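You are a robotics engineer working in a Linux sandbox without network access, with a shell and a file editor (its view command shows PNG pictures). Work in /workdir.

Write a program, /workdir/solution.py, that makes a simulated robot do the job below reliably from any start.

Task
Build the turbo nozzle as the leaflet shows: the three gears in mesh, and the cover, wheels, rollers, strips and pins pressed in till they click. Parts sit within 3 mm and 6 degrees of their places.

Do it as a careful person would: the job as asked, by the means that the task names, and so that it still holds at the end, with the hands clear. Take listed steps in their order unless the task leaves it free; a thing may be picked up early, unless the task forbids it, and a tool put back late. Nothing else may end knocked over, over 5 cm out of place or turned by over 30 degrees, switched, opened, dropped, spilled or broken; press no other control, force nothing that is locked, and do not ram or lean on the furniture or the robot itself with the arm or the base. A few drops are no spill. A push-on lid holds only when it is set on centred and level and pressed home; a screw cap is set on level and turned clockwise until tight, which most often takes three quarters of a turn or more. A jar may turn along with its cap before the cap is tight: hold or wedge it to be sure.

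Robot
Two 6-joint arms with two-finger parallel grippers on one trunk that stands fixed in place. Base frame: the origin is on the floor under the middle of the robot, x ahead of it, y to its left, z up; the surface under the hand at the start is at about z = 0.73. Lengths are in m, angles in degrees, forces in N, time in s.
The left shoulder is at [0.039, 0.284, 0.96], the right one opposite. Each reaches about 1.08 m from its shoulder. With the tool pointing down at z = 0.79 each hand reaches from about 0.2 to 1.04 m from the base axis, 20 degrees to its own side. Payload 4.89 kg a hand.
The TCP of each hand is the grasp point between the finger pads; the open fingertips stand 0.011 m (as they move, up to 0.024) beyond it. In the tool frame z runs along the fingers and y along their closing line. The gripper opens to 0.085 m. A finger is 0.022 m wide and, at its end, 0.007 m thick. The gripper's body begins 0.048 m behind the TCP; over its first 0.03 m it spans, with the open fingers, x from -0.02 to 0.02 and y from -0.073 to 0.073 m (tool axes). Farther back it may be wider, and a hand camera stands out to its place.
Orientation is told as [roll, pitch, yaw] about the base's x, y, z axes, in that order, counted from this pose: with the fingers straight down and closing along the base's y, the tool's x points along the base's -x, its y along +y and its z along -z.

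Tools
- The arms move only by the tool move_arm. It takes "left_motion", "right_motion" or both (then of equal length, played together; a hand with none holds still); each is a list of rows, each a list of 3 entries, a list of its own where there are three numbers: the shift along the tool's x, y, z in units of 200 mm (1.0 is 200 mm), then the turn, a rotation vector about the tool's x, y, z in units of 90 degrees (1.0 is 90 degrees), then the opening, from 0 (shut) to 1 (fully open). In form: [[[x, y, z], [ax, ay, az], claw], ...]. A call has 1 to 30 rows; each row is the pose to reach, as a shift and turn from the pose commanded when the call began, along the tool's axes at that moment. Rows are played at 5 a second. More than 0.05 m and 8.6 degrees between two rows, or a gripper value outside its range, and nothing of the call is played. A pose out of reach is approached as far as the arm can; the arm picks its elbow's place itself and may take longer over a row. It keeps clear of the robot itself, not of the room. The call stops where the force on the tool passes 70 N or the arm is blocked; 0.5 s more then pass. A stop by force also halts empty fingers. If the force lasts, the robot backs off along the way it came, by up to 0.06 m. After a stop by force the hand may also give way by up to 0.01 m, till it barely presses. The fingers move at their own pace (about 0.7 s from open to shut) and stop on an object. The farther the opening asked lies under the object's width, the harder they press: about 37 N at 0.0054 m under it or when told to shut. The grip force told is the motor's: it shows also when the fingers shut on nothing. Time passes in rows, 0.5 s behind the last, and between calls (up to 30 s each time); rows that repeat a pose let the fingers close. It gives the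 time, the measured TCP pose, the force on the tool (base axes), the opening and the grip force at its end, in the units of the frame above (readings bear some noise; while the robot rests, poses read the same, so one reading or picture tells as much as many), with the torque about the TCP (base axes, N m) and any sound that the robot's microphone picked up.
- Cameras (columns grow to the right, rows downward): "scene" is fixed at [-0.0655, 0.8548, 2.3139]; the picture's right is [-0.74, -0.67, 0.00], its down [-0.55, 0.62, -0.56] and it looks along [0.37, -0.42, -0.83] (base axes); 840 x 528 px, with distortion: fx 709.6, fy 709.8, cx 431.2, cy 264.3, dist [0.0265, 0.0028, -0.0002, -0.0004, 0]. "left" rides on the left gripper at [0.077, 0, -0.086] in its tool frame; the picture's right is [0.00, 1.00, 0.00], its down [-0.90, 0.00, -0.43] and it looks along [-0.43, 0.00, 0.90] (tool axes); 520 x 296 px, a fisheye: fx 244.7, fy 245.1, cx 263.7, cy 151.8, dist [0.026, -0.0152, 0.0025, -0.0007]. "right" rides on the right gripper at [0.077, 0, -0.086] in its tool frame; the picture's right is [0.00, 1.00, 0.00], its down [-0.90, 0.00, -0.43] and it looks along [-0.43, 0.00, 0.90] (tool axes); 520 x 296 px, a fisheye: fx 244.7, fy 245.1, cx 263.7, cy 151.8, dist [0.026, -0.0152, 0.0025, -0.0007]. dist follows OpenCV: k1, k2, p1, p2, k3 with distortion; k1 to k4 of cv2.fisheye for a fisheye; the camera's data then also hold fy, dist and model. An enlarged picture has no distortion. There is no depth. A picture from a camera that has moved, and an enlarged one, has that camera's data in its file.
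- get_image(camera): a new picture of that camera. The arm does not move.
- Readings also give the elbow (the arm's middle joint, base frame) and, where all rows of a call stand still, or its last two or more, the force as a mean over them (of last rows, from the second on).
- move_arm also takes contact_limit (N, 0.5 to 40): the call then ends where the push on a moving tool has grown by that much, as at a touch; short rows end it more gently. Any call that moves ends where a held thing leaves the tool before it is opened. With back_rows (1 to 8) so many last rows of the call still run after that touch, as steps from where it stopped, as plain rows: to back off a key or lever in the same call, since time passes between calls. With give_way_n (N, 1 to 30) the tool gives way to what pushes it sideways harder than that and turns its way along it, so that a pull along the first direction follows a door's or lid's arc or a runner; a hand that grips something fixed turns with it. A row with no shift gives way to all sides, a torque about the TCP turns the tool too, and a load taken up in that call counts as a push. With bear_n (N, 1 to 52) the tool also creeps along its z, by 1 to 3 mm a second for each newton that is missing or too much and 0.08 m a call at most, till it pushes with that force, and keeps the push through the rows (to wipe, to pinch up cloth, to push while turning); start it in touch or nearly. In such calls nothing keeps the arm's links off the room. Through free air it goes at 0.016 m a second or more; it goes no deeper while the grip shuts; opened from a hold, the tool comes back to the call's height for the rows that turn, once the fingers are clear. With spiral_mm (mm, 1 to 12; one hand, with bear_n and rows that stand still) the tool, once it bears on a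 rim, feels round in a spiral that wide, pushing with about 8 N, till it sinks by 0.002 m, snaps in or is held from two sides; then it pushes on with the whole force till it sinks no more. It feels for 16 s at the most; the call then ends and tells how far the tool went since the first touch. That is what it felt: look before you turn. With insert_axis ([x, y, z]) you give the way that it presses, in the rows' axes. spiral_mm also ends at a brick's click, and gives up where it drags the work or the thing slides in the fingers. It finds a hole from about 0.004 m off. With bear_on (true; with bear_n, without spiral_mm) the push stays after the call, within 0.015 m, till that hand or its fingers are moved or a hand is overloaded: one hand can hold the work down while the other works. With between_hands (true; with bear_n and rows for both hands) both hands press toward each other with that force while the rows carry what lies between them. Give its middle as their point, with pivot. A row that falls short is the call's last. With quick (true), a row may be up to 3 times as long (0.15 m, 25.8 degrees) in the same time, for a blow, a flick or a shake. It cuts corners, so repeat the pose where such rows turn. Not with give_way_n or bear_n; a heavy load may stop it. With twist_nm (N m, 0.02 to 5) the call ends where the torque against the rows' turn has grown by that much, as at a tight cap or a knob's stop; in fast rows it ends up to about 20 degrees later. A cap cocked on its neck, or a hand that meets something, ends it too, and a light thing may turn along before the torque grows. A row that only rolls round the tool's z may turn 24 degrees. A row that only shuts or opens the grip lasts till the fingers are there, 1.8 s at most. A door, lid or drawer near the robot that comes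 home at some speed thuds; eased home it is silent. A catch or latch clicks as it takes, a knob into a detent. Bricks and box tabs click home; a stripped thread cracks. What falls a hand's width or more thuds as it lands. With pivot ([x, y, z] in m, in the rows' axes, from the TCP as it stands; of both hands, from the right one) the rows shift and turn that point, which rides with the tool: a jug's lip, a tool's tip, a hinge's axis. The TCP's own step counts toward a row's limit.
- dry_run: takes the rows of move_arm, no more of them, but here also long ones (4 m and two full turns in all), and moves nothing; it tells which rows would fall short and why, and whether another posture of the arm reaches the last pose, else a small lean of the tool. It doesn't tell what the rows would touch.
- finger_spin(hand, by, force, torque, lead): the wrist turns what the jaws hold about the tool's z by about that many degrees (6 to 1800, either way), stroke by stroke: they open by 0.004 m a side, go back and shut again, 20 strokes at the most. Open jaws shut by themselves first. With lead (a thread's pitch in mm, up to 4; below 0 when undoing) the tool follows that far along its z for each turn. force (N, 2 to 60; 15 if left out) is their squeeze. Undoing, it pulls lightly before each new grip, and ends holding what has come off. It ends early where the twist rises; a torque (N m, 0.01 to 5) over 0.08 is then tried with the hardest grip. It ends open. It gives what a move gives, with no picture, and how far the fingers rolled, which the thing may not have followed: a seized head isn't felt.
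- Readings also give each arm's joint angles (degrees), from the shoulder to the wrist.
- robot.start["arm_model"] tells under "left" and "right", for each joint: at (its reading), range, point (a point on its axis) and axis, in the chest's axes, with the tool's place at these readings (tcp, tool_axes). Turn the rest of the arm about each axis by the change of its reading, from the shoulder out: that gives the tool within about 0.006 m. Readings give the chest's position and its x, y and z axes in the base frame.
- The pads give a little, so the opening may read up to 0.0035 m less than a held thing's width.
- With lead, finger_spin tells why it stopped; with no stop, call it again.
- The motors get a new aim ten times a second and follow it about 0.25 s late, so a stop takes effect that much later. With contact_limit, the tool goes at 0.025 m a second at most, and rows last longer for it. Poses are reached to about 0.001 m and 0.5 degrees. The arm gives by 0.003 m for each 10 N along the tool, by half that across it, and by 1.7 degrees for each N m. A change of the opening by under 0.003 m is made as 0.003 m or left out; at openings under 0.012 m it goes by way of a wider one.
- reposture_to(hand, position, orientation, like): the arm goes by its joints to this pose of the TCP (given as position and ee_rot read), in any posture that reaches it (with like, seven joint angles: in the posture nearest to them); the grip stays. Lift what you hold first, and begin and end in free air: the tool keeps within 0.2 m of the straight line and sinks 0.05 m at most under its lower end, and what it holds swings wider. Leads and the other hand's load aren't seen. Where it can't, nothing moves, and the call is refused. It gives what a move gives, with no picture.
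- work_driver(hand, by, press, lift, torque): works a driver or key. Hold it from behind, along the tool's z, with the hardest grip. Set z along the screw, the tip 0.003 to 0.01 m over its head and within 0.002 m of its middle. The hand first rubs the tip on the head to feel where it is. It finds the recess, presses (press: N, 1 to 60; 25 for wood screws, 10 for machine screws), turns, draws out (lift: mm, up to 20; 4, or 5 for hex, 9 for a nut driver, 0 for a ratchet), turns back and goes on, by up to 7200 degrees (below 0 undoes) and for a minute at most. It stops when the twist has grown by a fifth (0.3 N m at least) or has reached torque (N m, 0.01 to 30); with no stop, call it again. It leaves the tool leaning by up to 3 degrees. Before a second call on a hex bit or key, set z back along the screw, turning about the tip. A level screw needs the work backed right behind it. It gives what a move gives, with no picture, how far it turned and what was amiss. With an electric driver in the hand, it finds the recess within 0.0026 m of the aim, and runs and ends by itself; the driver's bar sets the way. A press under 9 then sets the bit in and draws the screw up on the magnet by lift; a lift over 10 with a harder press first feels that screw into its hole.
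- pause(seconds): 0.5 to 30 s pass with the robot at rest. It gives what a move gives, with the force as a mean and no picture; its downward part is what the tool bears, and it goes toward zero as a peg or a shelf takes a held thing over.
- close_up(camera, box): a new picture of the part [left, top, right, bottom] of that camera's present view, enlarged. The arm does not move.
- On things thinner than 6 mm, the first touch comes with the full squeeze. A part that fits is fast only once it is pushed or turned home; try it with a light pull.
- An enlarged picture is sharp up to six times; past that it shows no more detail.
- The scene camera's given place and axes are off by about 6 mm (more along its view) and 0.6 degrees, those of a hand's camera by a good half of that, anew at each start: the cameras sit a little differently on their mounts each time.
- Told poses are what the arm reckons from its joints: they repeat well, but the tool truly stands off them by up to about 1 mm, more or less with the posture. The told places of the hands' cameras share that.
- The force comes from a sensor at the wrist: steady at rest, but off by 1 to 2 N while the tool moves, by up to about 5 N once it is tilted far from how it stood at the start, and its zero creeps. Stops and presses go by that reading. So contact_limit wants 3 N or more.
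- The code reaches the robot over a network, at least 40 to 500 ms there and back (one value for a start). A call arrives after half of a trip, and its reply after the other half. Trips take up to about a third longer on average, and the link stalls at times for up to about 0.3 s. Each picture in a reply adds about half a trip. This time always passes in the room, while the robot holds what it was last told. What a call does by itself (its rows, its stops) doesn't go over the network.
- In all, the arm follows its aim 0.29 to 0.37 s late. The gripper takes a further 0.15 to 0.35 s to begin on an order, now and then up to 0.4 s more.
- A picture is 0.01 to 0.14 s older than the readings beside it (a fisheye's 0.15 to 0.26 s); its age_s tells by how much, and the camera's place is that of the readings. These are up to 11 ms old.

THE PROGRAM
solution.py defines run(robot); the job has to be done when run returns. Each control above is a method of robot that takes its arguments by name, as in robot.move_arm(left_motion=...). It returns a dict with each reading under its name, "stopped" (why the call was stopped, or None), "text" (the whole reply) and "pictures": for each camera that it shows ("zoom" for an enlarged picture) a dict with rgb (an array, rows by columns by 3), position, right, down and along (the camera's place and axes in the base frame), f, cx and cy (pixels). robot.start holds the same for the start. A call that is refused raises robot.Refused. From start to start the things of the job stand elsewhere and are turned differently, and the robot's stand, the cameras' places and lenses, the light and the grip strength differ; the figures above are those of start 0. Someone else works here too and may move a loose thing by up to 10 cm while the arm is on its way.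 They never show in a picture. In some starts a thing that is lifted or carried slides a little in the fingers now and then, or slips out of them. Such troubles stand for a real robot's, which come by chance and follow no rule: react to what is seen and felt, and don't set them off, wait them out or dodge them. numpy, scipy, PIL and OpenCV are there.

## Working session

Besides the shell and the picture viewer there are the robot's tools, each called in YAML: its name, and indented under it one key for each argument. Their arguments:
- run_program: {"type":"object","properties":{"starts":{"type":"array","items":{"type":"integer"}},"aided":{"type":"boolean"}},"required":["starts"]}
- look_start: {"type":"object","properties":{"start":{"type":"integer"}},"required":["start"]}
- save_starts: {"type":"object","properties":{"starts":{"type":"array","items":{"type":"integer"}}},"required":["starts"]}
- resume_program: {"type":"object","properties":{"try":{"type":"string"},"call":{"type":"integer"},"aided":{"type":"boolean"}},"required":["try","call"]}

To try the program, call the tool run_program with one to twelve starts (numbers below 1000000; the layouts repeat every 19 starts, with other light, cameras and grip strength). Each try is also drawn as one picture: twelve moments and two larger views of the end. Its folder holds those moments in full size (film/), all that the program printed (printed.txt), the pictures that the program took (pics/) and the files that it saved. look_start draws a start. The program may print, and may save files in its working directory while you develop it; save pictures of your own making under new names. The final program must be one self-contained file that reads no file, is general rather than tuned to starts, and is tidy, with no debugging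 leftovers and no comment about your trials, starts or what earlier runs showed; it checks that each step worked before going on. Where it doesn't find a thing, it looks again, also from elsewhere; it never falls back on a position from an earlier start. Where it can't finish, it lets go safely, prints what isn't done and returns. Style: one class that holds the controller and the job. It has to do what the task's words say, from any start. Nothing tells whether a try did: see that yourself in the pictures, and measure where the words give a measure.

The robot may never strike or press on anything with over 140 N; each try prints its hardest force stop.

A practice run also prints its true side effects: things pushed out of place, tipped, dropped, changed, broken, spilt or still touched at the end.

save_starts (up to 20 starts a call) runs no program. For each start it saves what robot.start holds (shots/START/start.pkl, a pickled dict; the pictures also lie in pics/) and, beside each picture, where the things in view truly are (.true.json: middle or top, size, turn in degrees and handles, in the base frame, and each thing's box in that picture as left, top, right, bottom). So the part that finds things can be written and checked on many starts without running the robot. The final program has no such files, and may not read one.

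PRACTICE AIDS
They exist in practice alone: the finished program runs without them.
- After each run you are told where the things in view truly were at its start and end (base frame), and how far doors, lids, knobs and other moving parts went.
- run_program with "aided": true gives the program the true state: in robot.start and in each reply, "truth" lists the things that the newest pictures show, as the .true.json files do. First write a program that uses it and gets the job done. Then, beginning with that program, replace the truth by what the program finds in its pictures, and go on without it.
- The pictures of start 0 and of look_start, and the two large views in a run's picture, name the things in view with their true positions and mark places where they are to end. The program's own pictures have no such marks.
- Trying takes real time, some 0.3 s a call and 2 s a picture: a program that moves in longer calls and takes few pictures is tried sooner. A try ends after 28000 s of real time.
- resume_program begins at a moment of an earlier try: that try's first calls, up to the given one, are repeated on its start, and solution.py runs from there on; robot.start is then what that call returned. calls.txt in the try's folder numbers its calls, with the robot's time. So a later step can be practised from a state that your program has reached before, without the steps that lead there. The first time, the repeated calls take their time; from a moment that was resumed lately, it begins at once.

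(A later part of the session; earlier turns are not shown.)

```bash
cd /workdir; sed -n 1,420p dev/g_ctl.py
```

```text
# ---------------------------------------------------------------- the controller and the job

SAFE_LEVEL, WORK_AREA = 66.0, (620, 0, 742)
PUSHES, AWKWARD = (24, 32, 40), 30.0
PROBES = [(0, 0), (0, 0.8), (0, -0.8), (1.3, 0), (-1.3, 0), (0, 1.8), (0, -1.8)]
WIGGLE = [(0, 1.4), (0, 1.4), (0, -1.4), (0, -1.4), (1.4, 0), (1.4, 0), (-1.4, 0), (-1.4, 0), (0, 0), (0, 0), (0, 0)]
STEEP, ASLANT = (12, 22, 32, 0, 42), (36, 28, 0, -12)
SURVEY = [(200, 130), (200, 400), (-70, 400), (-70, 130)]
WIDER_SURVEY = [(190, 265), (20, 265), (300, 380), (-200, 110), (-200, 380), (60, 520)]
RIVALS = {'bearing block': 'idler gear', 'idler gear': 'bearing block', 'bristle strip': 'wheel', 'wheel': 'bristle strip'}


class NozzleBuilder:
    """Builds the turbo nozzle. Poses are kept in the housing's frame, which each arm finds with its own camera."""

    def __init__(self, robot):
        self.robot, self.state = robot, robot.start
        chest = 1000 * np.array(robot.start['chest position'])
        self.arms = []
        for name, side in (('left', 1), ('right', -1)):
            lens = robot.start['pictures'][name]
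            arm = Record(name=name, side=side, base=chest + 1000 * np.array(robot.start['arm_model'][name]['point'][0]),
                         lens=Record(f=lens['f'], centre=np.array([lens['cx'], lens['cy']]), size=lens['rgb'].shape[1::-1]),
                         frame=shift(WORK_AREA), fix=np.eye(4), grey=np.zeros(2), opening=FULL_OPENING, held=None,
                         parked=False, idle_force=0.0, calm=1)
            arm.mount, arm.ordered = inverse(self.tool(arm)) @ self.told_camera(arm, lens), self.tool(arm)
            self.arms.append(arm)
        self.leaflet = leaflet_solid((-300, 300))
        self.loose, self.built, self.leads, self.failed, self.missed = [], [], [], [], []
        self.clicked = False

    # ------------------------------------------------------------ moving

    def tool(self, arm):
        R = Rotation.from_euler('xyz', self.state[arm.name + '_ee_rot'], degrees=True).as_matrix() @ DOWN
        return inverse(arm.frame) @ pose(R, 1000 * np.array(self.state[arm.name + '_position']))

    def width(self, arm):
        return 1000 * self.state[arm.name + '_gripper_width']

    def force(self, arm):
        return np.array(self.state.get(arm.name + '_mean force', self.state[arm.name + '_contact_force']))

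    def play(self, arm, poses, **options):
        """Move through poses; False if something stopped the arm."""
        for first in range(0, len(poses), 28):
            back, part = inverse(arm.ordered), poses[first:first + 28]
            rows = [[((back @ T)[:3, 3] / 200).tolist(), (rotvec(back @ T) / 90).tolist(), arm.opening / FULL_OPENING]
                    for T in part]
            try:
                self.state = self.robot.move_arm(**{arm.name + '_motion': rows}, **options)
            except self.robot.Refused as error:
                self.log('REFUSED', error)  #dbg
                return False
            self.log_move(arm, part[-1], options)  #dbg
            self.clicked |= bool(re.search('heard.*(snap|click)', self.state['text']))
            self.track(arm, part[-1], bool(self.state['stopped']) or 'bear_n' in options)
            if self.state['stopped']:
                return False
        return True

    def track(self, arm, goal, touched):
        """Rows count from the pose last commanded. That is unknown after a touch; later the readings, which scatter
        round it, are averaged."""
        miss = difference(goal, self.tool(arm))
        arm.calm = 0 if touched else 1 if np.abs(miss).max() > 1.5 else min(arm.calm + 1, 4)
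        arm.ordered = nudged(goal, miss / max(arm.calm, 1))

    def glide(self, arm, goal, step=10.0, **options):
        """A straight move in rows of at most so many mm."""
        return self.play(arm, line_of_poses(self.tool(arm), goal, step, 4.0), **options)

    def descend(self, arm, goal, step, limit):
        """Go by feel from above a pose to it, and take out the sideways error on the first few mm."""
        over = shift(0, 0, max(self.tool(arm)[2, 3] - goal[2, 3] - step, 0)) @ goal
        poses = line_of_poses(self.tool(arm), over, 1.5 * step, 4.0) + line_of_poses(over, goal, step)
        return self.play(arm, poses, contact_limit=limit)

    def bear(self, arm, newtons, offsets=[(0, 0)] * 3, **options):
        """Push straight down with a force, which stays on afterward, while the tool passes some sideways offsets."""
        poses = [shift(*offset, 0) @ arm.ordered for offset in offsets for _ in range(2)]
        return self.play(arm, poses, bear_n=float(np.clip(newtons + arm.idle_force, 1, 52)),
                         insert_axis=(-arm.ordered[2, :3]).tolist(), **options)

    def set_jaws(self, arm, opening):
        arm.opening = float(np.clip(opening, 0, FULL_OPENING))
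        self.play(arm, [arm.ordered] * 2)

    def raised(self, arm, T):
        """A tool pose, lifted if need be so that the hand and its load pass over everything on the table."""
        points = hand_corners(round(max(arm.opening, arm.held.width if arm.held else 0)))
        if arm.held:
            points = np.vstack([points, carry(inverse(arm.held.grip), arm.held.kind.model.corners)])
        return shift(0, 0, max(0.0, SAFE_LEVEL - carry(T, points)[:, 2].min())) @ T

    def route(self, arm, start, goal):
        """Closely spaced poses that lead from over one pose to over another, clear of the leaflet."""
        first, last = (posture(arm, arm.frame @ T).angles for T in (start, goal))
        ends = [self.raised(arm, T)[:3, 3] for T in (start, goal)]
        options = []
        for limit, rise in ((np.inf, 0), (150, 0), (60, 0), (150, 100), (0, 60)):
            stops = np.array([ends[0]] + [(min(end[0], limit), end[1], end[2] + rise) for end in ends] + [ends[1]])
            covered = np.r_[0, np.cumsum(np.linalg.norm(np.diff(stops, axis=0), axis=1) + 1e-3)]
            path = []
            for t in np.linspace(0, 1, int(max(np.abs(last - first).sum() / 1.2, covered[-1] / 6)) + 3):
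                R = arm.frame[:3, :3].T @ tool_rotation(first + t * (last - first))
                path.append(self.raised(arm, pose(R, [np.interp(t * covered[-1], covered, c) for c in stops.T])))
            room = room_to_spare(arm, np.array(path), self.leaflet)
            if arm.held:
                load = placed_points(np.array(path) @ inverse(arm.held.grip), arm.held.kind.model.corners[::4])
                room = np.minimum(room, depth_outside(self.leaflet, load).min(-1) - 5)
            if room.min() >= min(0, room[0], room[-1]) - 1:
                return path
            options.append((room.min(), path))
        return max(options, key=lambda option: option[0])[1]

    def travel(self, arm, goal):
        """Go up, across and, by feel, down to a pose."""
        for other in self.arms:
            if other is not arm and not other.parked:
                self.park(other)
        arm.parked = False
        return self.cross(arm, goal)

    def cross(self, arm, goal):
        start = self.tool(arm)
        path = self.route(arm, start, goal)
        rise = eased([start] + line_of_poses(start, path[0], 1.0), 25) if path[0][2, 3] > start[2, 3] + 2 else []
        if not self.play(arm, rise + eased(path) + [path[-1]]):
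            return False
        if path[-1][2, 3] > goal[2, 3] + 1 and not self.glide(arm, goal, 5.0, contact_limit=6):
            return False
        arm.idle_force = self.force(arm)[2]
        return True

    def park(self, arm):
        self.cross(arm, inverse(arm.frame) @ pose(DOWN, (430, arm.side * 480, 1080)))
        arm.parked = True

    # ------------------------------------------------------------ looking

    @staticmethod
    def told_camera(arm, picture):
        u, _, vt = np.linalg.svd(np.array([picture['right'], picture['down'], picture['along']], float).T)
        return inverse(arm.frame) @ pose(u @ vt, 1000 * np.array(picture['position']))

    def shoot(self, arm, target, radius):
        """An enlarged picture of what lies within a radius of a point."""
        tool = self.tool(arm)
        q = carry(inverse(tool @ arm.mount), np.array(target, float))
        half = np.clip(arm.lens.f * np.arctan(radius / np.linalg.norm(q)), 43, min(arm.lens.size) / 2 - 1)
        middle = arm.lens.centre + arm.lens.f * unit(q[:2]) * np.arctan2(np.hypot(*q[:2]), q[2])
        middle = np.clip(middle, half, np.array(arm.lens.size) - half)
        box_ = [int(v) for v in np.r_[middle - half, middle + half]]
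        picture = self.robot.close_up(camera=arm.name, box=box_)['pictures']['zoom']
        opening = round(arm.held.width if arm.held else self.width(arm))
        hand = screen(pad_solids(opening) + linkage_solids(opening)[:4])
        axes = (tool @ arm.fix @ inverse(tool) @ self.told_camera(arm, picture))[:3, :3]
        camera = pose(axes, (tool @ arm.mount)[:3, 3])
        view = make_view(picture['rgb'], picture['f'], (picture['cx'], picture['cy']), camera, [(hand, tool, 0.5)])
        view.tool, view.opening = tool, self.width(arm)
        self.log_view(arm, view)  #dbg
        return view

    def painted(self, arm, view, sought, inside):
        """Mark in a view the paints of whatever is not the leaflet, the hand, a built-in part or, unless its inside
        is searched, the housing. Where a white part is sought, the sole with its white rails is left out too."""
        view.screens += [(thing.kind.model, thing.T, 0.0) for thing in self.built] + [(HOUSING, np.eye(4), 0.0)]
        view.sought, pixels = sought, small_pixels(view)
        sheet = hidden(screen([self.leaflet]), on_level(view, pixels[1::3, 1::3], TABLE_LEVEL).reshape(-1, 3), view.camera[:3, 3])
        blocked = cv2.resize(sheet.reshape(pixels[1::3, 1::3].shape[:2]).astype(np.uint8), pixels.shape[1::-1],
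                             interpolation=cv2.INTER_NEAREST)
        for model, T, _ in view.screens[:-1] if inside else view.screens:
            blocked |= stencil(view, model.solids, T)
        for sole in self.wanted(KINDS['sole']) if by_outline(view, sought) else []:
            blocked |= stencil(view, sole.kind.model.solids, sole.T)
        return paint_view(view, arm.grey, grown(blocked, 2) > 0)

    def viewpoints(self, arm, target, distance, slants, offsets=(0,), headings=(0, -30, 30)):
        """Tool poses, side by side, from which the camera sees a point; empty if the arm can't get there."""
        for heading in headings:
            for slant in slants:
                R = spin(Z, arm.side * heading) @ spin(Y, 12 - slant) @ DOWN
                T = pose(R, np.array(target) - distance * R @ spin(Y, -12) @ Z - R @ arm.mount[:3, 3])
                poses = np.array([self.raised(arm, T @ shift(0, offset, 0)) for offset in offsets])
                if room_to_spare(arm, poses, self.leaflet).min() > 0:
                    return list(poses)
        return []

    def look(self, arm, target, distance, radius, slants, **options):
        views = []
        for T in self.viewpoints(arm, target, distance, slants, **options):
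            self.travel(arm, T)
            views.append(self.shoot(arm, target, radius))
        return views

    def calibrate(self, arm):
        """Find how the camera truly sits on the hand, from pictures of the fingertips."""
        for spot in ((-20, 400), (60, 300), (120, 400)):
            for T in self.viewpoints(arm, (spot[0], arm.side * spot[1], 0), 440, (0, 10, 20, 30)):
                self.travel(arm, T)
            views = []
            for opening, radius in ((25, 34), (50, 45), (85, 62)):
                self.set_jaws(arm, opening)
                view = self.shoot(arm, self.tool(arm)[:3, 3], radius)
                view.camera = inverse(view.tool) @ view.camera
                view.screens = [(screen(linkage_solids(opening)), np.eye(4), 0.0)]
                views.append(view)
            T, share = camera_offset(views)
            self.log('pads', arm.name, difference(np.eye(4), T), share)  #dbg
            if share > 0.55:
                arm.fix, arm.mount = inverse(T), inverse(T) @ arm.mount
                return True
        return False

    def find_housing(self, arm):
        """Set the arm's frame on the housing and learn the board's grey."""
        for spot in ((30, 0, 0), (30, 200, 0), (30, -200, 0), (-100, 0, 0), (160, 0, 0)):
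            for top in self.look(arm, spot, 470, 260, (0, 10, 20)):
                fingers = grown(stencil(top, top.screens[0][0].solids, top.tool), 3) > 0
                fits = [refine(HOUSING, slide(HOUSING, T, top, 25), [top], (5, 3, 2, 1), (10, 10, 3, 0.3, 0.3, 10))
                        for T in dark_tray(top, fingers, 0.0)]
                rough = max(fits, key=lambda fit: fit.share, default=None)
                if rough is None or rough.share < 0.35:
                    continue
                views = self.look(arm, carry(rough.T, np.array([20.0, 0, 20])), 260, 100, (10, 20, 30), offsets=(-60, 60))
                fit = refine(HOUSING, rough.T, views + [top], (3, 2, 1, 0.6, 0.4))
                self.log('housing', arm.name, difference(np.eye(4), arm.frame @ fit.T), fit.share)  #dbg
                if views and fit.share > 0.4:
                    T = pose(spin(Z, rotvec(fit.T)[2]), fit.T[:3, 3])
                    floor = carry(inverse(T), on_level(top, small_pixels(top), T[2, 3]))
                    bare = on_board(floor, -8) & ((np.abs(floor[..., 1]) > 160) | (floor[..., 0] > 115)) & ~fingers
                    board = tints(top)[bare]
                    arm.grey = np.median(board[board[:, 2] <= max(GLARE.mean(), np.percentile(board[:, 2], 15))], 0)[:2]
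                    arm.frame, arm.ordered = arm.frame @ T, inverse(T) @ arm.ordered
                    return True
        return False

    def scan(self, arm, spot, sought=None, inside=False):
        """Look for loose parts around a spot; inside tells whether to search the housing too."""
        for view in self.look(arm, (*spot, 0), 460, 178, (0, 10, 20, 30, 40) if spot[0] < 100 else (15, 25, 35, 45)):
            end = leaflet_end(view, arm.grey, arm.side) if (spot[0], abs(spot[1])) == SURVEY[0] and not sought else None
            if end is not None:
                self.leaflet = leaflet_solid(sorted((end, end - arm.side * LEAFLET_WIDTH)))
            found = search(self.painted(arm, view, sought, inside), [kind for kind in KINDS.values() if self.missing(kind)])
            self.log('scan', np.array(spot), [(t.kind.name, t.T[:3, 3].round().tolist(), round(float(t.score), 2)) for t in found if sought in (None, t.kind)], 'pic', self.n)  #dbg
            self.note(found)

    def note(self, findings):
        """Merge findings into the list of loose parts. Of two in one place the better stays, but a long part isn't
        given up for a small one."""
        kept = []
        for thing in sorted(self.loose + findings, key=lambda thing: -thing.score - thing.close):
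            rivals = [other for other in kept if other.kind.radius > 0.4 * thing.kind.radius]
            if not any(overlap(thing, other) and not (thing.close and other.close) for other in rivals):
                kept.append(thing)
        self.loose = kept

    def missing(self, kind):
        return len(kind.places) - sum(thing.kind is kind for thing in self.built)

    def wanted(self, kind):
        """The likeliest loose parts of a kind, as many as are still to be built in."""
        alike = [thing for thing in self.loose if thing.kind is kind]
        return sorted(alike, key=lambda thing: -thing.score - thing.close)[:self.missing(kind)]

    def find(self, kind):
        """A loose part of a kind, closely seen; one that has fallen into the housing comes first. What isn't where it
        was is sought nearby, all over the table and in the housing, and then once more with close looks from another
        side. An unclear finding that the fingers twice couldn't take may be no such part, and is left for that round."""
        doubted = [thing for thing in self.missed if thing.score < SURE and self.misses(thing) > 1]
        for slants, dismissed in ((STEEP, doubted), (ASLANT, [])):
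            spots = [(x, side * y) for x, y in SURVEY for side in (1, -1)] + [(20, 0)]
            spots += [(x, side * y) for x, y in WIDER_SURVEY for side in (1, -1)]
            while self.wanted(kind) or self.leads or spots:
                if self.leads or spots and len(self.wanted(kind)) < self.missing(kind):
                    spot = self.leads.pop() if self.leads else spots.pop(0)
                    self.scan(self.arm_for(spot), spot, kind, in_housing(spot, 25))
                    continue
                guess = max(self.wanted(kind), key=lambda thing: in_housing(thing.T[:3, 3]))
                self.forget(guess)
                if any(overlap(guess, other) for other in dismissed):
                    continue
                thing = self.inspect(self.arm_for(guess.T[:3, 3]), guess, slants)
                if thing and thing.kind is kind:
                    return thing
                dismissed.append(guess)
                if guess.close or guess.score > SURE:
                    self.leads.append(guess.T[:2, 3])
        return None

    def forget(self, thing):
        self.loose = [other for other in self.loose if other is not thing]

    def misses(self, thing):
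        return sum(overlap(thing, other) for other in self.missed)

    def arm_for(self, point):
        return self.arms[0] if point[1] > 0 else self.arms[1]

    def look_closely(self, arm, kind, middle, slants=STEEP):
        """Views of a part from two sides; among the housing's long ribs it takes a third, from aslant."""
        distance, radius = 200 + 1.2 * max(0, kind.radius - 30), max(60, kind.radius + 25)
        views = self.look(arm, middle, distance, radius, slants, offsets=(-0.27 * distance, 0.27 * distance))
        if in_housing(middle):
            views += self.look(arm, middle, distance, radius, (38, 46) if slants == STEEP else (5, 12))
        return views

    def inspect(self, arm, thing, slants=STEEP):
        """Look closely from two sides where a part is thought to be; what is truly there takes its place in the list."""
        kind, middle = thing.kind, carry(thing.T, thing.kind.middle)
        views = [self.painted(arm, view, kind, in_housing(middle)) for view in self.look_closely(arm, kind, middle, slants)]
        self.forget(thing)
        if not views:
            return None
        found = self.recognise(thing, views)
        self.log('inspect', kind.name, '->', found.kind.name, found.T[:3, 3], found.T[2, :3], found.score, found.share, found.paint, found.gap, 'pic', self.n)  #dbg
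        self.log_fit(views[0], [(found.kind.model, found.T)], 'inspect')  #dbg
        if found.score < LIKELY:
            return None
        if found.kind.name in ('sole', 'cover') and found.T[2, 2] > 0.8:
            found.T = self.right_way_round(arm, found)
        for other in [other for other in self.in_the_way() if not other.close and gap_between(other, found) < 30]:
            if all(in_picture(view, project(view, carry(other.T, other.kind.middle)), 40) for view in views):
                beside = self.recognise(other, views)
                self.log('   beside', other.kind.name, '->', beside.kind.name, beside.T[:3, 3], beside.score)  #dbg
                if beside.score > LIKELY + 0.15 and not overlap(beside, found):
                    self.forget(other)
                    self.note([beside])
        self.note([found])
        return found

    def recognise(self, thing, views):
        """What shows in some views where a part is thought to be: that part or one that looks much like it."""
        kind, pixel = thing.kind, project(views[0], carry(thing.T, thing.kind.middle))
        found = best_of([identify(kind, views, pixel, 12 + kind.radius / 6), fitted(kind, thing.T, views)])
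        if found.score < SURE and kind.name in RIVALS and self.missing(KINDS[RIVALS[kind.name]]):
            for view in views:
                view.sought = KINDS[RIVALS[kind.name]]
            found = best_of([found, identify(views[0].sought, views, pixel, 15)])
        return found

    def right_way_round(self, arm, thing):
        """The long sides of the sole, and of the clear cover, differ only in their walls, which show from aslant."""
        kind, poses = thing.kind, [thing.T, thing.T @ turn(Z, 180)]
        middle, heading = carry(thing.T, kind.middle), np.degrees(np.arctan2(thing.T[1, 0], thing.T[0, 0]))
        if kind.name == 'sole':
            views = self.look(arm, middle, 220, 80, (30, 38, 46), headings=(arm.side * ((heading + 90) % 180 - 90),))
            signs = [refine(kind.model, T, views, (2, 1.2, 0.7), (1,) * 6).even_share for T in poses]
        else:
            headings = [arm.side * (heading % 180 - back) for back in sorted((90, 270, -90), key=lambda back: abs(heading % 180 - back))]
            views = self.look(arm, middle, 220, 70, (12, 0, 24, 36), offsets=(-95, 95), headings=headings)
            signs = [wall_shown(views, T) for T in poses]
        self.log('way round', np.array(signs))  #dbg
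        return poses[np.argmax(signs)]

    def in_the_way(self):
        """The loose parts to reckon with: the likeliest of each kind, and whatever else showed clearly."""
        likeliest = [thing for kind in KINDS.values() for thing in self.wanted(kind)]
        return [thing for thing in self.loose if thing.score > SURE or any(thing is other for other in likeliest)]

    # ------------------------------------------------------------ planning

    def scene(self, without=None, graze=0.0):
        """Everything that the hand has to keep clear of, or may graze by so many mm."""
        placed = [(HOUSING.solids, np.eye(4), 0.0), (HOLDERS.solids, np.eye(4), 0.2)]
        placed += [(thing.kind.model.solids, thing.T, thing.kind.fringe) for thing in self.built]
        placed += [(thing.kind.model.solids, thing.T, thing.kind.fringe + (0.3 if thing.close else 1.5))
                   for thing in self.in_the_way() if thing is not without]
        return [(solids, T, growth - graze) for solids, T, growth in placed]

    def plan_straight(self, thing, place):
        """How to take a part straight to its place: with the arm on its side or, near the middle, with the other."""
        kind, placed, spot = thing.kind, self.scene(thing), thing.T[:3, 3]
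        source = site_of(look_alikes(kind, thing.T), placed, self.leaflet, True, failed=self.failed)
        target = site_of(look_alikes(kind, place), placed, self.leaflet, False, failed=self.failed)
        for arm in [self.arm_for(spot)] + [self.arm_for(-spot)] * int(abs(spot[1]) < 200):
            plan = plan_transfer(arm, kind, source, target, 13)
            if plan:
                plan.final = True
                return plan
        return None

    def plan_aside(self, thing, place=None, graze=0.0):
        """How to take a part to a spot where it can be taken anew, at best one from which it gets to its place."""
        kind, placed, arm = thing.kind, self.scene(thing), self.arm_for(thing.T[:3, 3])
        source = site_of(look_alikes(kind, thing.T), self.scene(thing, graze), self.leaflet, True, failed=self.failed)
        best = None
        for side in (arm.side, -arm.side):
            for spot in free_spots(self.scene(), self.leaflet, thing.T[:3, 3], side):
                target = set_down_site(kind, spot, placed, self.leaflet, side)
                plan = plan_transfer(arm, kind, source, target, best.cost - 1.5 if best else 40)
                if plan and place is not None:
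                    before, thing.T = thing.T, plan.put.part
                    plan.cost += 0 if self.plan_straight(thing, place) else 12
                    thing.T = before
                if plan and (best is None or plan.cost < best.cost):
                    best = plan
                if best and best.cost < 12:
                    return best
        return best

    # ------------------------------------------------------------ handling

    def grip(self, arm, kind, plan):
        """Shut the fingers on a part as planned, after a last look at it from just before the grip."""
        arm.opening = plan.take.opening
        if not self.travel(arm, plan.take.tool @ shift(0, 0, -HOVER)):
            return False
        view = self.shoot(arm, carry(plan.take.part, kind.middle), min(kind.radius + 15, 75))
        view.screens.append((HOUSING, np.eye(4), 0.0))
        fit = relocate(kind.model, plan.take.part, [view], belief((1.2, 1.2, 0.5, 1.5, 1.5, 2.0)), (2, 4, 9))
        self.log('before grip', difference(plan.take.part, fit.T), fit.share, fit.total)  #dbg
        self.log_fit(view, [(kind.model, fit.T)], 'pregrip')  #dbg
        if fit.share < 0.48:
            return False
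        goal = fit.T @ plan.grip
        way = line_of_poses(goal @ shift(0, 0, 4 - HOVER), goal, 3.5)
```

```bash
cd /workdir; sed -n 420,700p dev/g_ctl.py
```

```text
        way = line_of_poses(goal @ shift(0, 0, 4 - HOVER), goal, 3.5)
        if not self.play(arm, way + [goal], contact_limit=5) and np.linalg.norm(difference(goal, self.tool(arm))[:3]) > 2.2:
            self.glide(arm, goal @ shift(0, 0, -HOVER))
            return False
        self.set_jaws(arm, 0)
        self.log('gripped', plan.width, self.width(arm), self.state[arm.name + '_grasp_force'], self.force(arm), difference(goal, self.tool(arm)))  #dbg
        miss = inverse(goal) @ self.tool(arm)
        grip = plan.grip @ shift(miss[0, 3], 0, miss[2, 3]) @ turn(Y, rotvec(miss)[1])
        arm.held = Record(kind=kind, grip=grip, width=plan.width, taken=goal)
        if not (self.holding(arm) and -2.5 < self.width(arm) - plan.width < 2.0):
            self.let_go(arm, plan.take.opening)
        return arm.held is not None

    def lift(self, arm):
        lifted = self.glide(arm, shift(0, 0, 18) @ self.tool(arm), 5.0) and self.holding(arm)
        return lifted and self.see_held(arm, self.shoot_held(arm)) is not None

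    def holding(self, arm):
        return arm.held is not None and self.width(arm) > 2.0

    def let_go(self, arm, opening):
        arm.opening, arm.held, tool = opening, None, arm.ordered
        self.play(arm, [tool] * 2 + [tool @ shift(0, 0, -back * HOVER) for back in (0.06, 0.2, 0.45, 0.75, 1)])

    def shoot_held(self, arm):
        kind = arm.held.kind
        return self.shoot(arm, carry(self.tool(arm) @ inverse(arm.held.grip), kind.middle), min(kind.radius + 15, 75))

    def see_held(self, arm, view, bumped=False):
        """Measure how the part sits between the fingers and return its pose; None if it doesn't show there.
        It slides mostly downward; after a bump, or if the jaws have shut further, it has likely slid or turned."""
        held, closing = arm.held, view.tool[:3, 1]
        across = unit(np.cross(closing, Z))
        axes = np.c_[across, closing, np.cross(across, closing)]
        model, expected = held.kind.model, view.tool @ inverse(held.grip)
        fit = relocate(model, expected, [view], belief((0.6, 0.4, 1.5, 1, 1.5, 1), axes), (1.5,))
        if abs(view.opening - held.width) > 4:
            held.width, bumped = view.opening, True
        if bumped or fit.share < 0.75:
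            turns = [angle * closing for angle in (-28, -14, -6, 6, 14, 28)]
            slipped = relocate(model, expected, [view], belief((1.5, 0.4, 4, 1, 8, 1), axes), (4, 12), turns)
            if slipped.share > fit.share + 0.02: self.log('   slip?', np.kron(np.eye(2), axes).T @ difference(expected, slipped.T), slipped.share, 'vs', fit.share)  #dbg
            fit = slipped if slipped.share > fit.share + (0.03 if bumped else 0.13) else fit
        self.log('in hand', np.kron(np.eye(2), axes).T @ difference(expected, fit.T), fit.share, fit.total, 'pic', self.n)  #dbg
        if fit.share < 0.38:
            self.log_fit(view, [(held.kind.model, fit.T)], 'lost')  #dbg
            return None
        held.grip = inverse(fit.T) @ view.tool
        return fit.T

    def housing_in(self, views, kind, T):
        """Where the housing shows around a part: it can shift in its fences, and the arm's reckoning is a little off."""
        for view in views:
            view.screens += [(kind.model, T, 1.0), (FENCES, np.eye(4), 0.0)]
            view.screens += [(thing.kind.model, thing.T, -0.9) for thing in self.built]
        fit = relocate(TRAY, np.eye(4), views, belief((2, 2, 0.6, 0.1, 0.1, 0.3)), (2, 5))
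        self.log('housing here', difference(shift(T[:3, 3]), fit.T @ shift(T[:3, 3])), fit.share, fit.total)  #dbg
        return fit.T

    def aim(self, arm, plan, bumped):
        """From over its place, the tool's pose that seats the held part; None if the hold won't do."""
        kind = arm.held.kind
        view = self.shoot(arm, carry(plan.put.part, kind.middle) + 0.5 * HOVER * Z, np.clip(kind.radius + 25, 50, 90))
        seen = self.see_held(arm, view, bumped)
        if seen is None:
            return None
        frame = self.housing_in([view], kind, seen)
        self.log_fit(view, [(TRAY, frame), (kind.model, seen)], 'align')  #dbg
        goal = rolled_like(kind, plan.put.part, seen) @ arm.held.grip
        if not clear_at(arm, plan.site, goal, arm.held.width):
            self.log('NOT CLEAR with this hold')  #dbg
            return None
        return frame @ goal

    def lower(self, arm, goal, feel):
        """Lower the held part toward its place, if need be feeling round for it; True if it has gone in."""
        def height():
            return self.tool(arm)[2, 3] - goal[2, 3]

        kind = arm.held.kind
        self.log_touch(arm, None, goal)  #dbg
        if self.descend(arm, shift(kind.sidestep, 0, kind.entered + 4) @ goal, 2.0, 5):
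            self.descend(arm, shift(0, 0, -2) @ goal, 1.5, 5)
        self.log_touch(arm, 'touch', goal)  #dbg
        if height() > kind.entered and self.holding(arm):
            self.bear(arm, 9, **({'spiral_mm': 4} if feel else {}))
            self.log_touch(arm, '   felt' if feel else '   leaned', goal)  #dbg
        if height() > kind.entered and self.holding(arm) and not (feel or self.clicked):
            self.bear(arm, 6, WIGGLE)
            self.log_touch(arm, '   wiggled', goal)  #dbg
        astray = np.linalg.norm(self.tool(arm)[:2, 3] - goal[:2, 3]) > 5
        return self.holding(arm) and (self.clicked or height() < kind.entered and not astray)

    def push_home(self, arm):
        """Push ever harder till the click is heard."""
        for newtons in PUSHES:
            if not self.clicked:
                self.bear(arm, newtons)
                self.log_touch(arm, '   push %d' % newtons)  #dbg
        return self.clicked

    def ease(self, arm):
        """Take the push off the part."""
        if self.force(arm)[2] - arm.idle_force > 4:
            self.bear(arm, 1)
            self.log_touch(arm, '   eased')  #dbg

    def sits(self, arm, kind, target):
        """Whether pictures show a part in its place. If they don't, or it has yet to click, it is noted as loose there."""
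        middle = carry(target, kind.middle)
        for closely in (False, True):
            views = self.look_closely(arm, kind, middle) if closely else [self.shoot(arm, middle, np.clip(kind.radius + 25, 50, 90))]
            if not views:
                break
            frame = self.housing_in(views, kind, target)
            for view in views:
                view.screens.append((TRAY, frame, -0.5))
            fit = relocate(kind.model, frame @ target, views, belief((0.7, 0.7, 3, 3, 3, 2)), (2, 6))
            off = misplacement(kind, frame @ target, fit.T)
            self.log('seated', difference(frame @ target, fit.T), fit.share, fit.total, 'off', off, 'clicked' if self.clicked else '', 'pic', self.n)  #dbg
            self.log_fit(views[-1], [(kind.model, fit.T)], 'seated')  #dbg
            if self.clicked and kind.clicks: return True  #dbg
            if fit.share > 0.6 and off < 2.5 and not kind.clicks:
                return True
        self.note([Record(kind=kind, T=inverse(frame) @ fit.T, score=2.0, close=True)])
        return False

    def insert(self, arm, plan):
        """Build in the held part, trying a little to each side if it doesn't go in at once. A hold with which it
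        twice goes in but doesn't click is given up."""
        kind, entries, self.clicked = arm.held.kind, 0, False
        probes = PROBES if self.travel(arm, shift(0, 0, HOVER) @ plan.put.tool) else []
        for attempt, offset in enumerate(probes):
            goal = self.aim(arm, plan, attempt > 0) if self.holding(arm) and entries < 2 else None
            if goal is None:
                break
            entered = self.lower(arm, shift(*offset, 0) @ goal, kind.name == 'lock pin' or attempt > 4)
            seated = entered and (not kind.clicks or self.push_home(arm))
            entries += entered
            self.ease(arm)
            if not seated:
                self.glide(arm, shift(0, 0, goal[2, 3] + HOVER - self.tool(arm)[2, 3]) @ self.tool(arm), 4.0)
                self.log_touch(arm, '   lifted')  #dbg
            if seated or not self.holding(arm):
                self.let_go(arm, plan.put.opening)
                return self.sits(arm, kind, plan.put.part)  #dbg
                return kind.clicks and self.clicked or self.sits(arm, kind, plan.put.part)
        self.failed.append(plan.put.tool)
        return False

    def set_down(self, arm, target, opening):
        """Put the held part down in a pose."""
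        kind = arm.held.kind
        if not (self.travel(arm, shift(0, 0, 14) @ target @ arm.held.grip) and self.holding(arm)):
            return
        view = self.shoot_held(arm)
        seen = self.see_held(arm, view)
        target = target if seen is None else rolled_like(kind, target, seen)
        self.log_fit(view, [(kind.model, target if seen is None else seen)], 'setdown')  #dbg
        self.descend(arm, shift(0, 0, -4) @ target @ arm.held.grip, 1.5, 3)
        self.log('touch', difference(target @ arm.held.grip, self.tool(arm)), self.force(arm) - arm.idle_force * Z)  #dbg
        self.let_go(arm, opening)
        self.note([Record(kind=kind, T=target, score=2.0, close=True)])

    def free_hand(self, arm):
        """Lay aside a part that can't go where it should, or note where it left the fingers."""
        self.set_jaws(arm, 0)
        if self.holding(arm):
            held = arm.held
            R = (held.taken @ inverse(held.grip))[:3, :3]
            targets = [resting_pose(held.kind, R, spot) for spot in free_spots(self.scene(), self.leaflet, held.taken[:3, 3], arm.side)]
            target = max(targets, key=lambda T: min(room_to_spare(arm, (T @ held.grip)[None], self.leaflet)[0], 10))
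            self.log('LAY ASIDE', target[:3, 3])  #dbg
            self.set_down(arm, target, min(held.width + 10, FULL_OPENING))
        if arm.held:
            self.log('LOST', arm.held.kind.name, self.tool(arm)[:3, 3], self.width(arm))  #dbg
            self.leads.append(self.tool(arm)[:2, 3])
            self.let_go(arm, min(arm.held.width + 10, FULL_OPENING))

    def transfer(self, thing, plan):
        """Carry out a plan; True if it has built the part in."""
        arm, done = plan.arm, False
        self.log_plan(plan)  #dbg
        if not self.grip(arm, thing.kind, plan):
            self.failed.append(plan.take.tool)
            self.missed.append(thing)
            return False
        self.forget(thing)
        if self.lift(arm):
            if plan.final:
                done = self.insert(arm, plan)
            else:
                self.set_down(arm, plan.put.part, plan.put.opening)
        if arm.held:
            self.free_hand(arm)
        return done

    # ------------------------------------------------------------ the job

    def make_room(self, thing):
        """Move away a neighbour that keeps the fingers from a part."""
        others = [other for other in self.in_the_way() if other is not thing and gap_between(other, thing) < 25]
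        for other in sorted(others, key=lambda other: gap_between(other, thing)):
            other = self.inspect(self.arm_for(other.T[:3, 3]), other)
            plan = other and self.plan_aside(other)
            if plan:
                self.transfer(other, plan)
                return True
        return False

    def push_free(self, thing):
        """Push a part that the fingers can't take gently out into the open; False if there is no way to."""
        arm = self.arm_for(thing.T[:3, 3])
        stroke = plan_push(arm, thing, self.scene(thing), self.leaflet, self.failed)
        self.log('PUSH', None if stroke is None else carry(stroke[0], Z * fingertip(0)), None if stroke is None else difference(*stroke))  #dbg
        if stroke is None:
            return False
        arm.opening = 0.0
        if self.travel(arm, stroke[0]):
            self.glide(arm, stroke[1], 3.0, contact_limit=5)
        self.let_go(arm, 0.0)
        self.failed.append(stroke[0])
        self.leads.append(stroke[1][:2, 3])
        self.forget(thing)
        return True

    def build_in(self, kind, place):
        """Find a part and bring it to its place, by way of a free spot if need be; True once it is built in."""
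        for _ in range(14):
            thing = self.find(kind)
            if thing is None:
                return False
            plan = self.plan_straight(thing, place) or self.plan_aside(thing, place)
            if plan is None: self.log('plan NONE')  #dbg
            if (plan is None or plan.cost > AWKWARD or self.misses(thing)) and self.make_room(thing):
                continue
            if (plan is None or self.misses(thing) > 2) and self.push_free(thing):
                continue
            plan = plan or self.plan_aside(thing, graze=1.8)
            if plan is None:
                thing.score = LIKELY
                self.missed.append(thing)
            elif self.transfer(thing, plan):
                return True
        return False

    def prepare(self):
        """Each arm checks its camera, finds the housing and looks over its side of the table. The large parts, which
        the hands have to keep clear of, must be known from the outset."""
        for arm in self.arms[::-1]:
            if not (self.calibrate(arm) and self.find_housing(arm)):
                return False
            for x, y in SURVEY:
                self.scan(arm, (x, arm.side * y))
        return all(self.wanted(kind) or self.find(kind) for kind in KINDS.values() if kind.radius > 50)

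    def run(self):
        steps = [(kind, place) for kind in KINDS.values() for place in kind.places]
        steps = self.pick_steps(steps)  #dbg
        if self.prepare():
            for kind, place in steps[len(self.built):]:
                self.checkpoint(kind)  #dbg
                if not self.build_in(kind, place):
                    break
                self.built.append(Record(kind=kind, T=place))
                self.failed, self.missed, self.leads = [], [], []
                self.loose = [thing for thing in self.loose if self.missing(thing.kind)]
        self.checkpoint(None)  #dbg
        for arm in self.arms:
            if not arm.parked:
                self.park(arm)
        missing = [kind.name for kind, _ in steps[len(self.built):]]
        print('Not built in: ' + ', '.join(missing) + '.' if missing else 'The turbo nozzle is built.')


def run(robot):
    cv2.setNumThreads(1)
    Debug(robot).run(); return  #dbg
    NozzleBuilder(robot).run()
```

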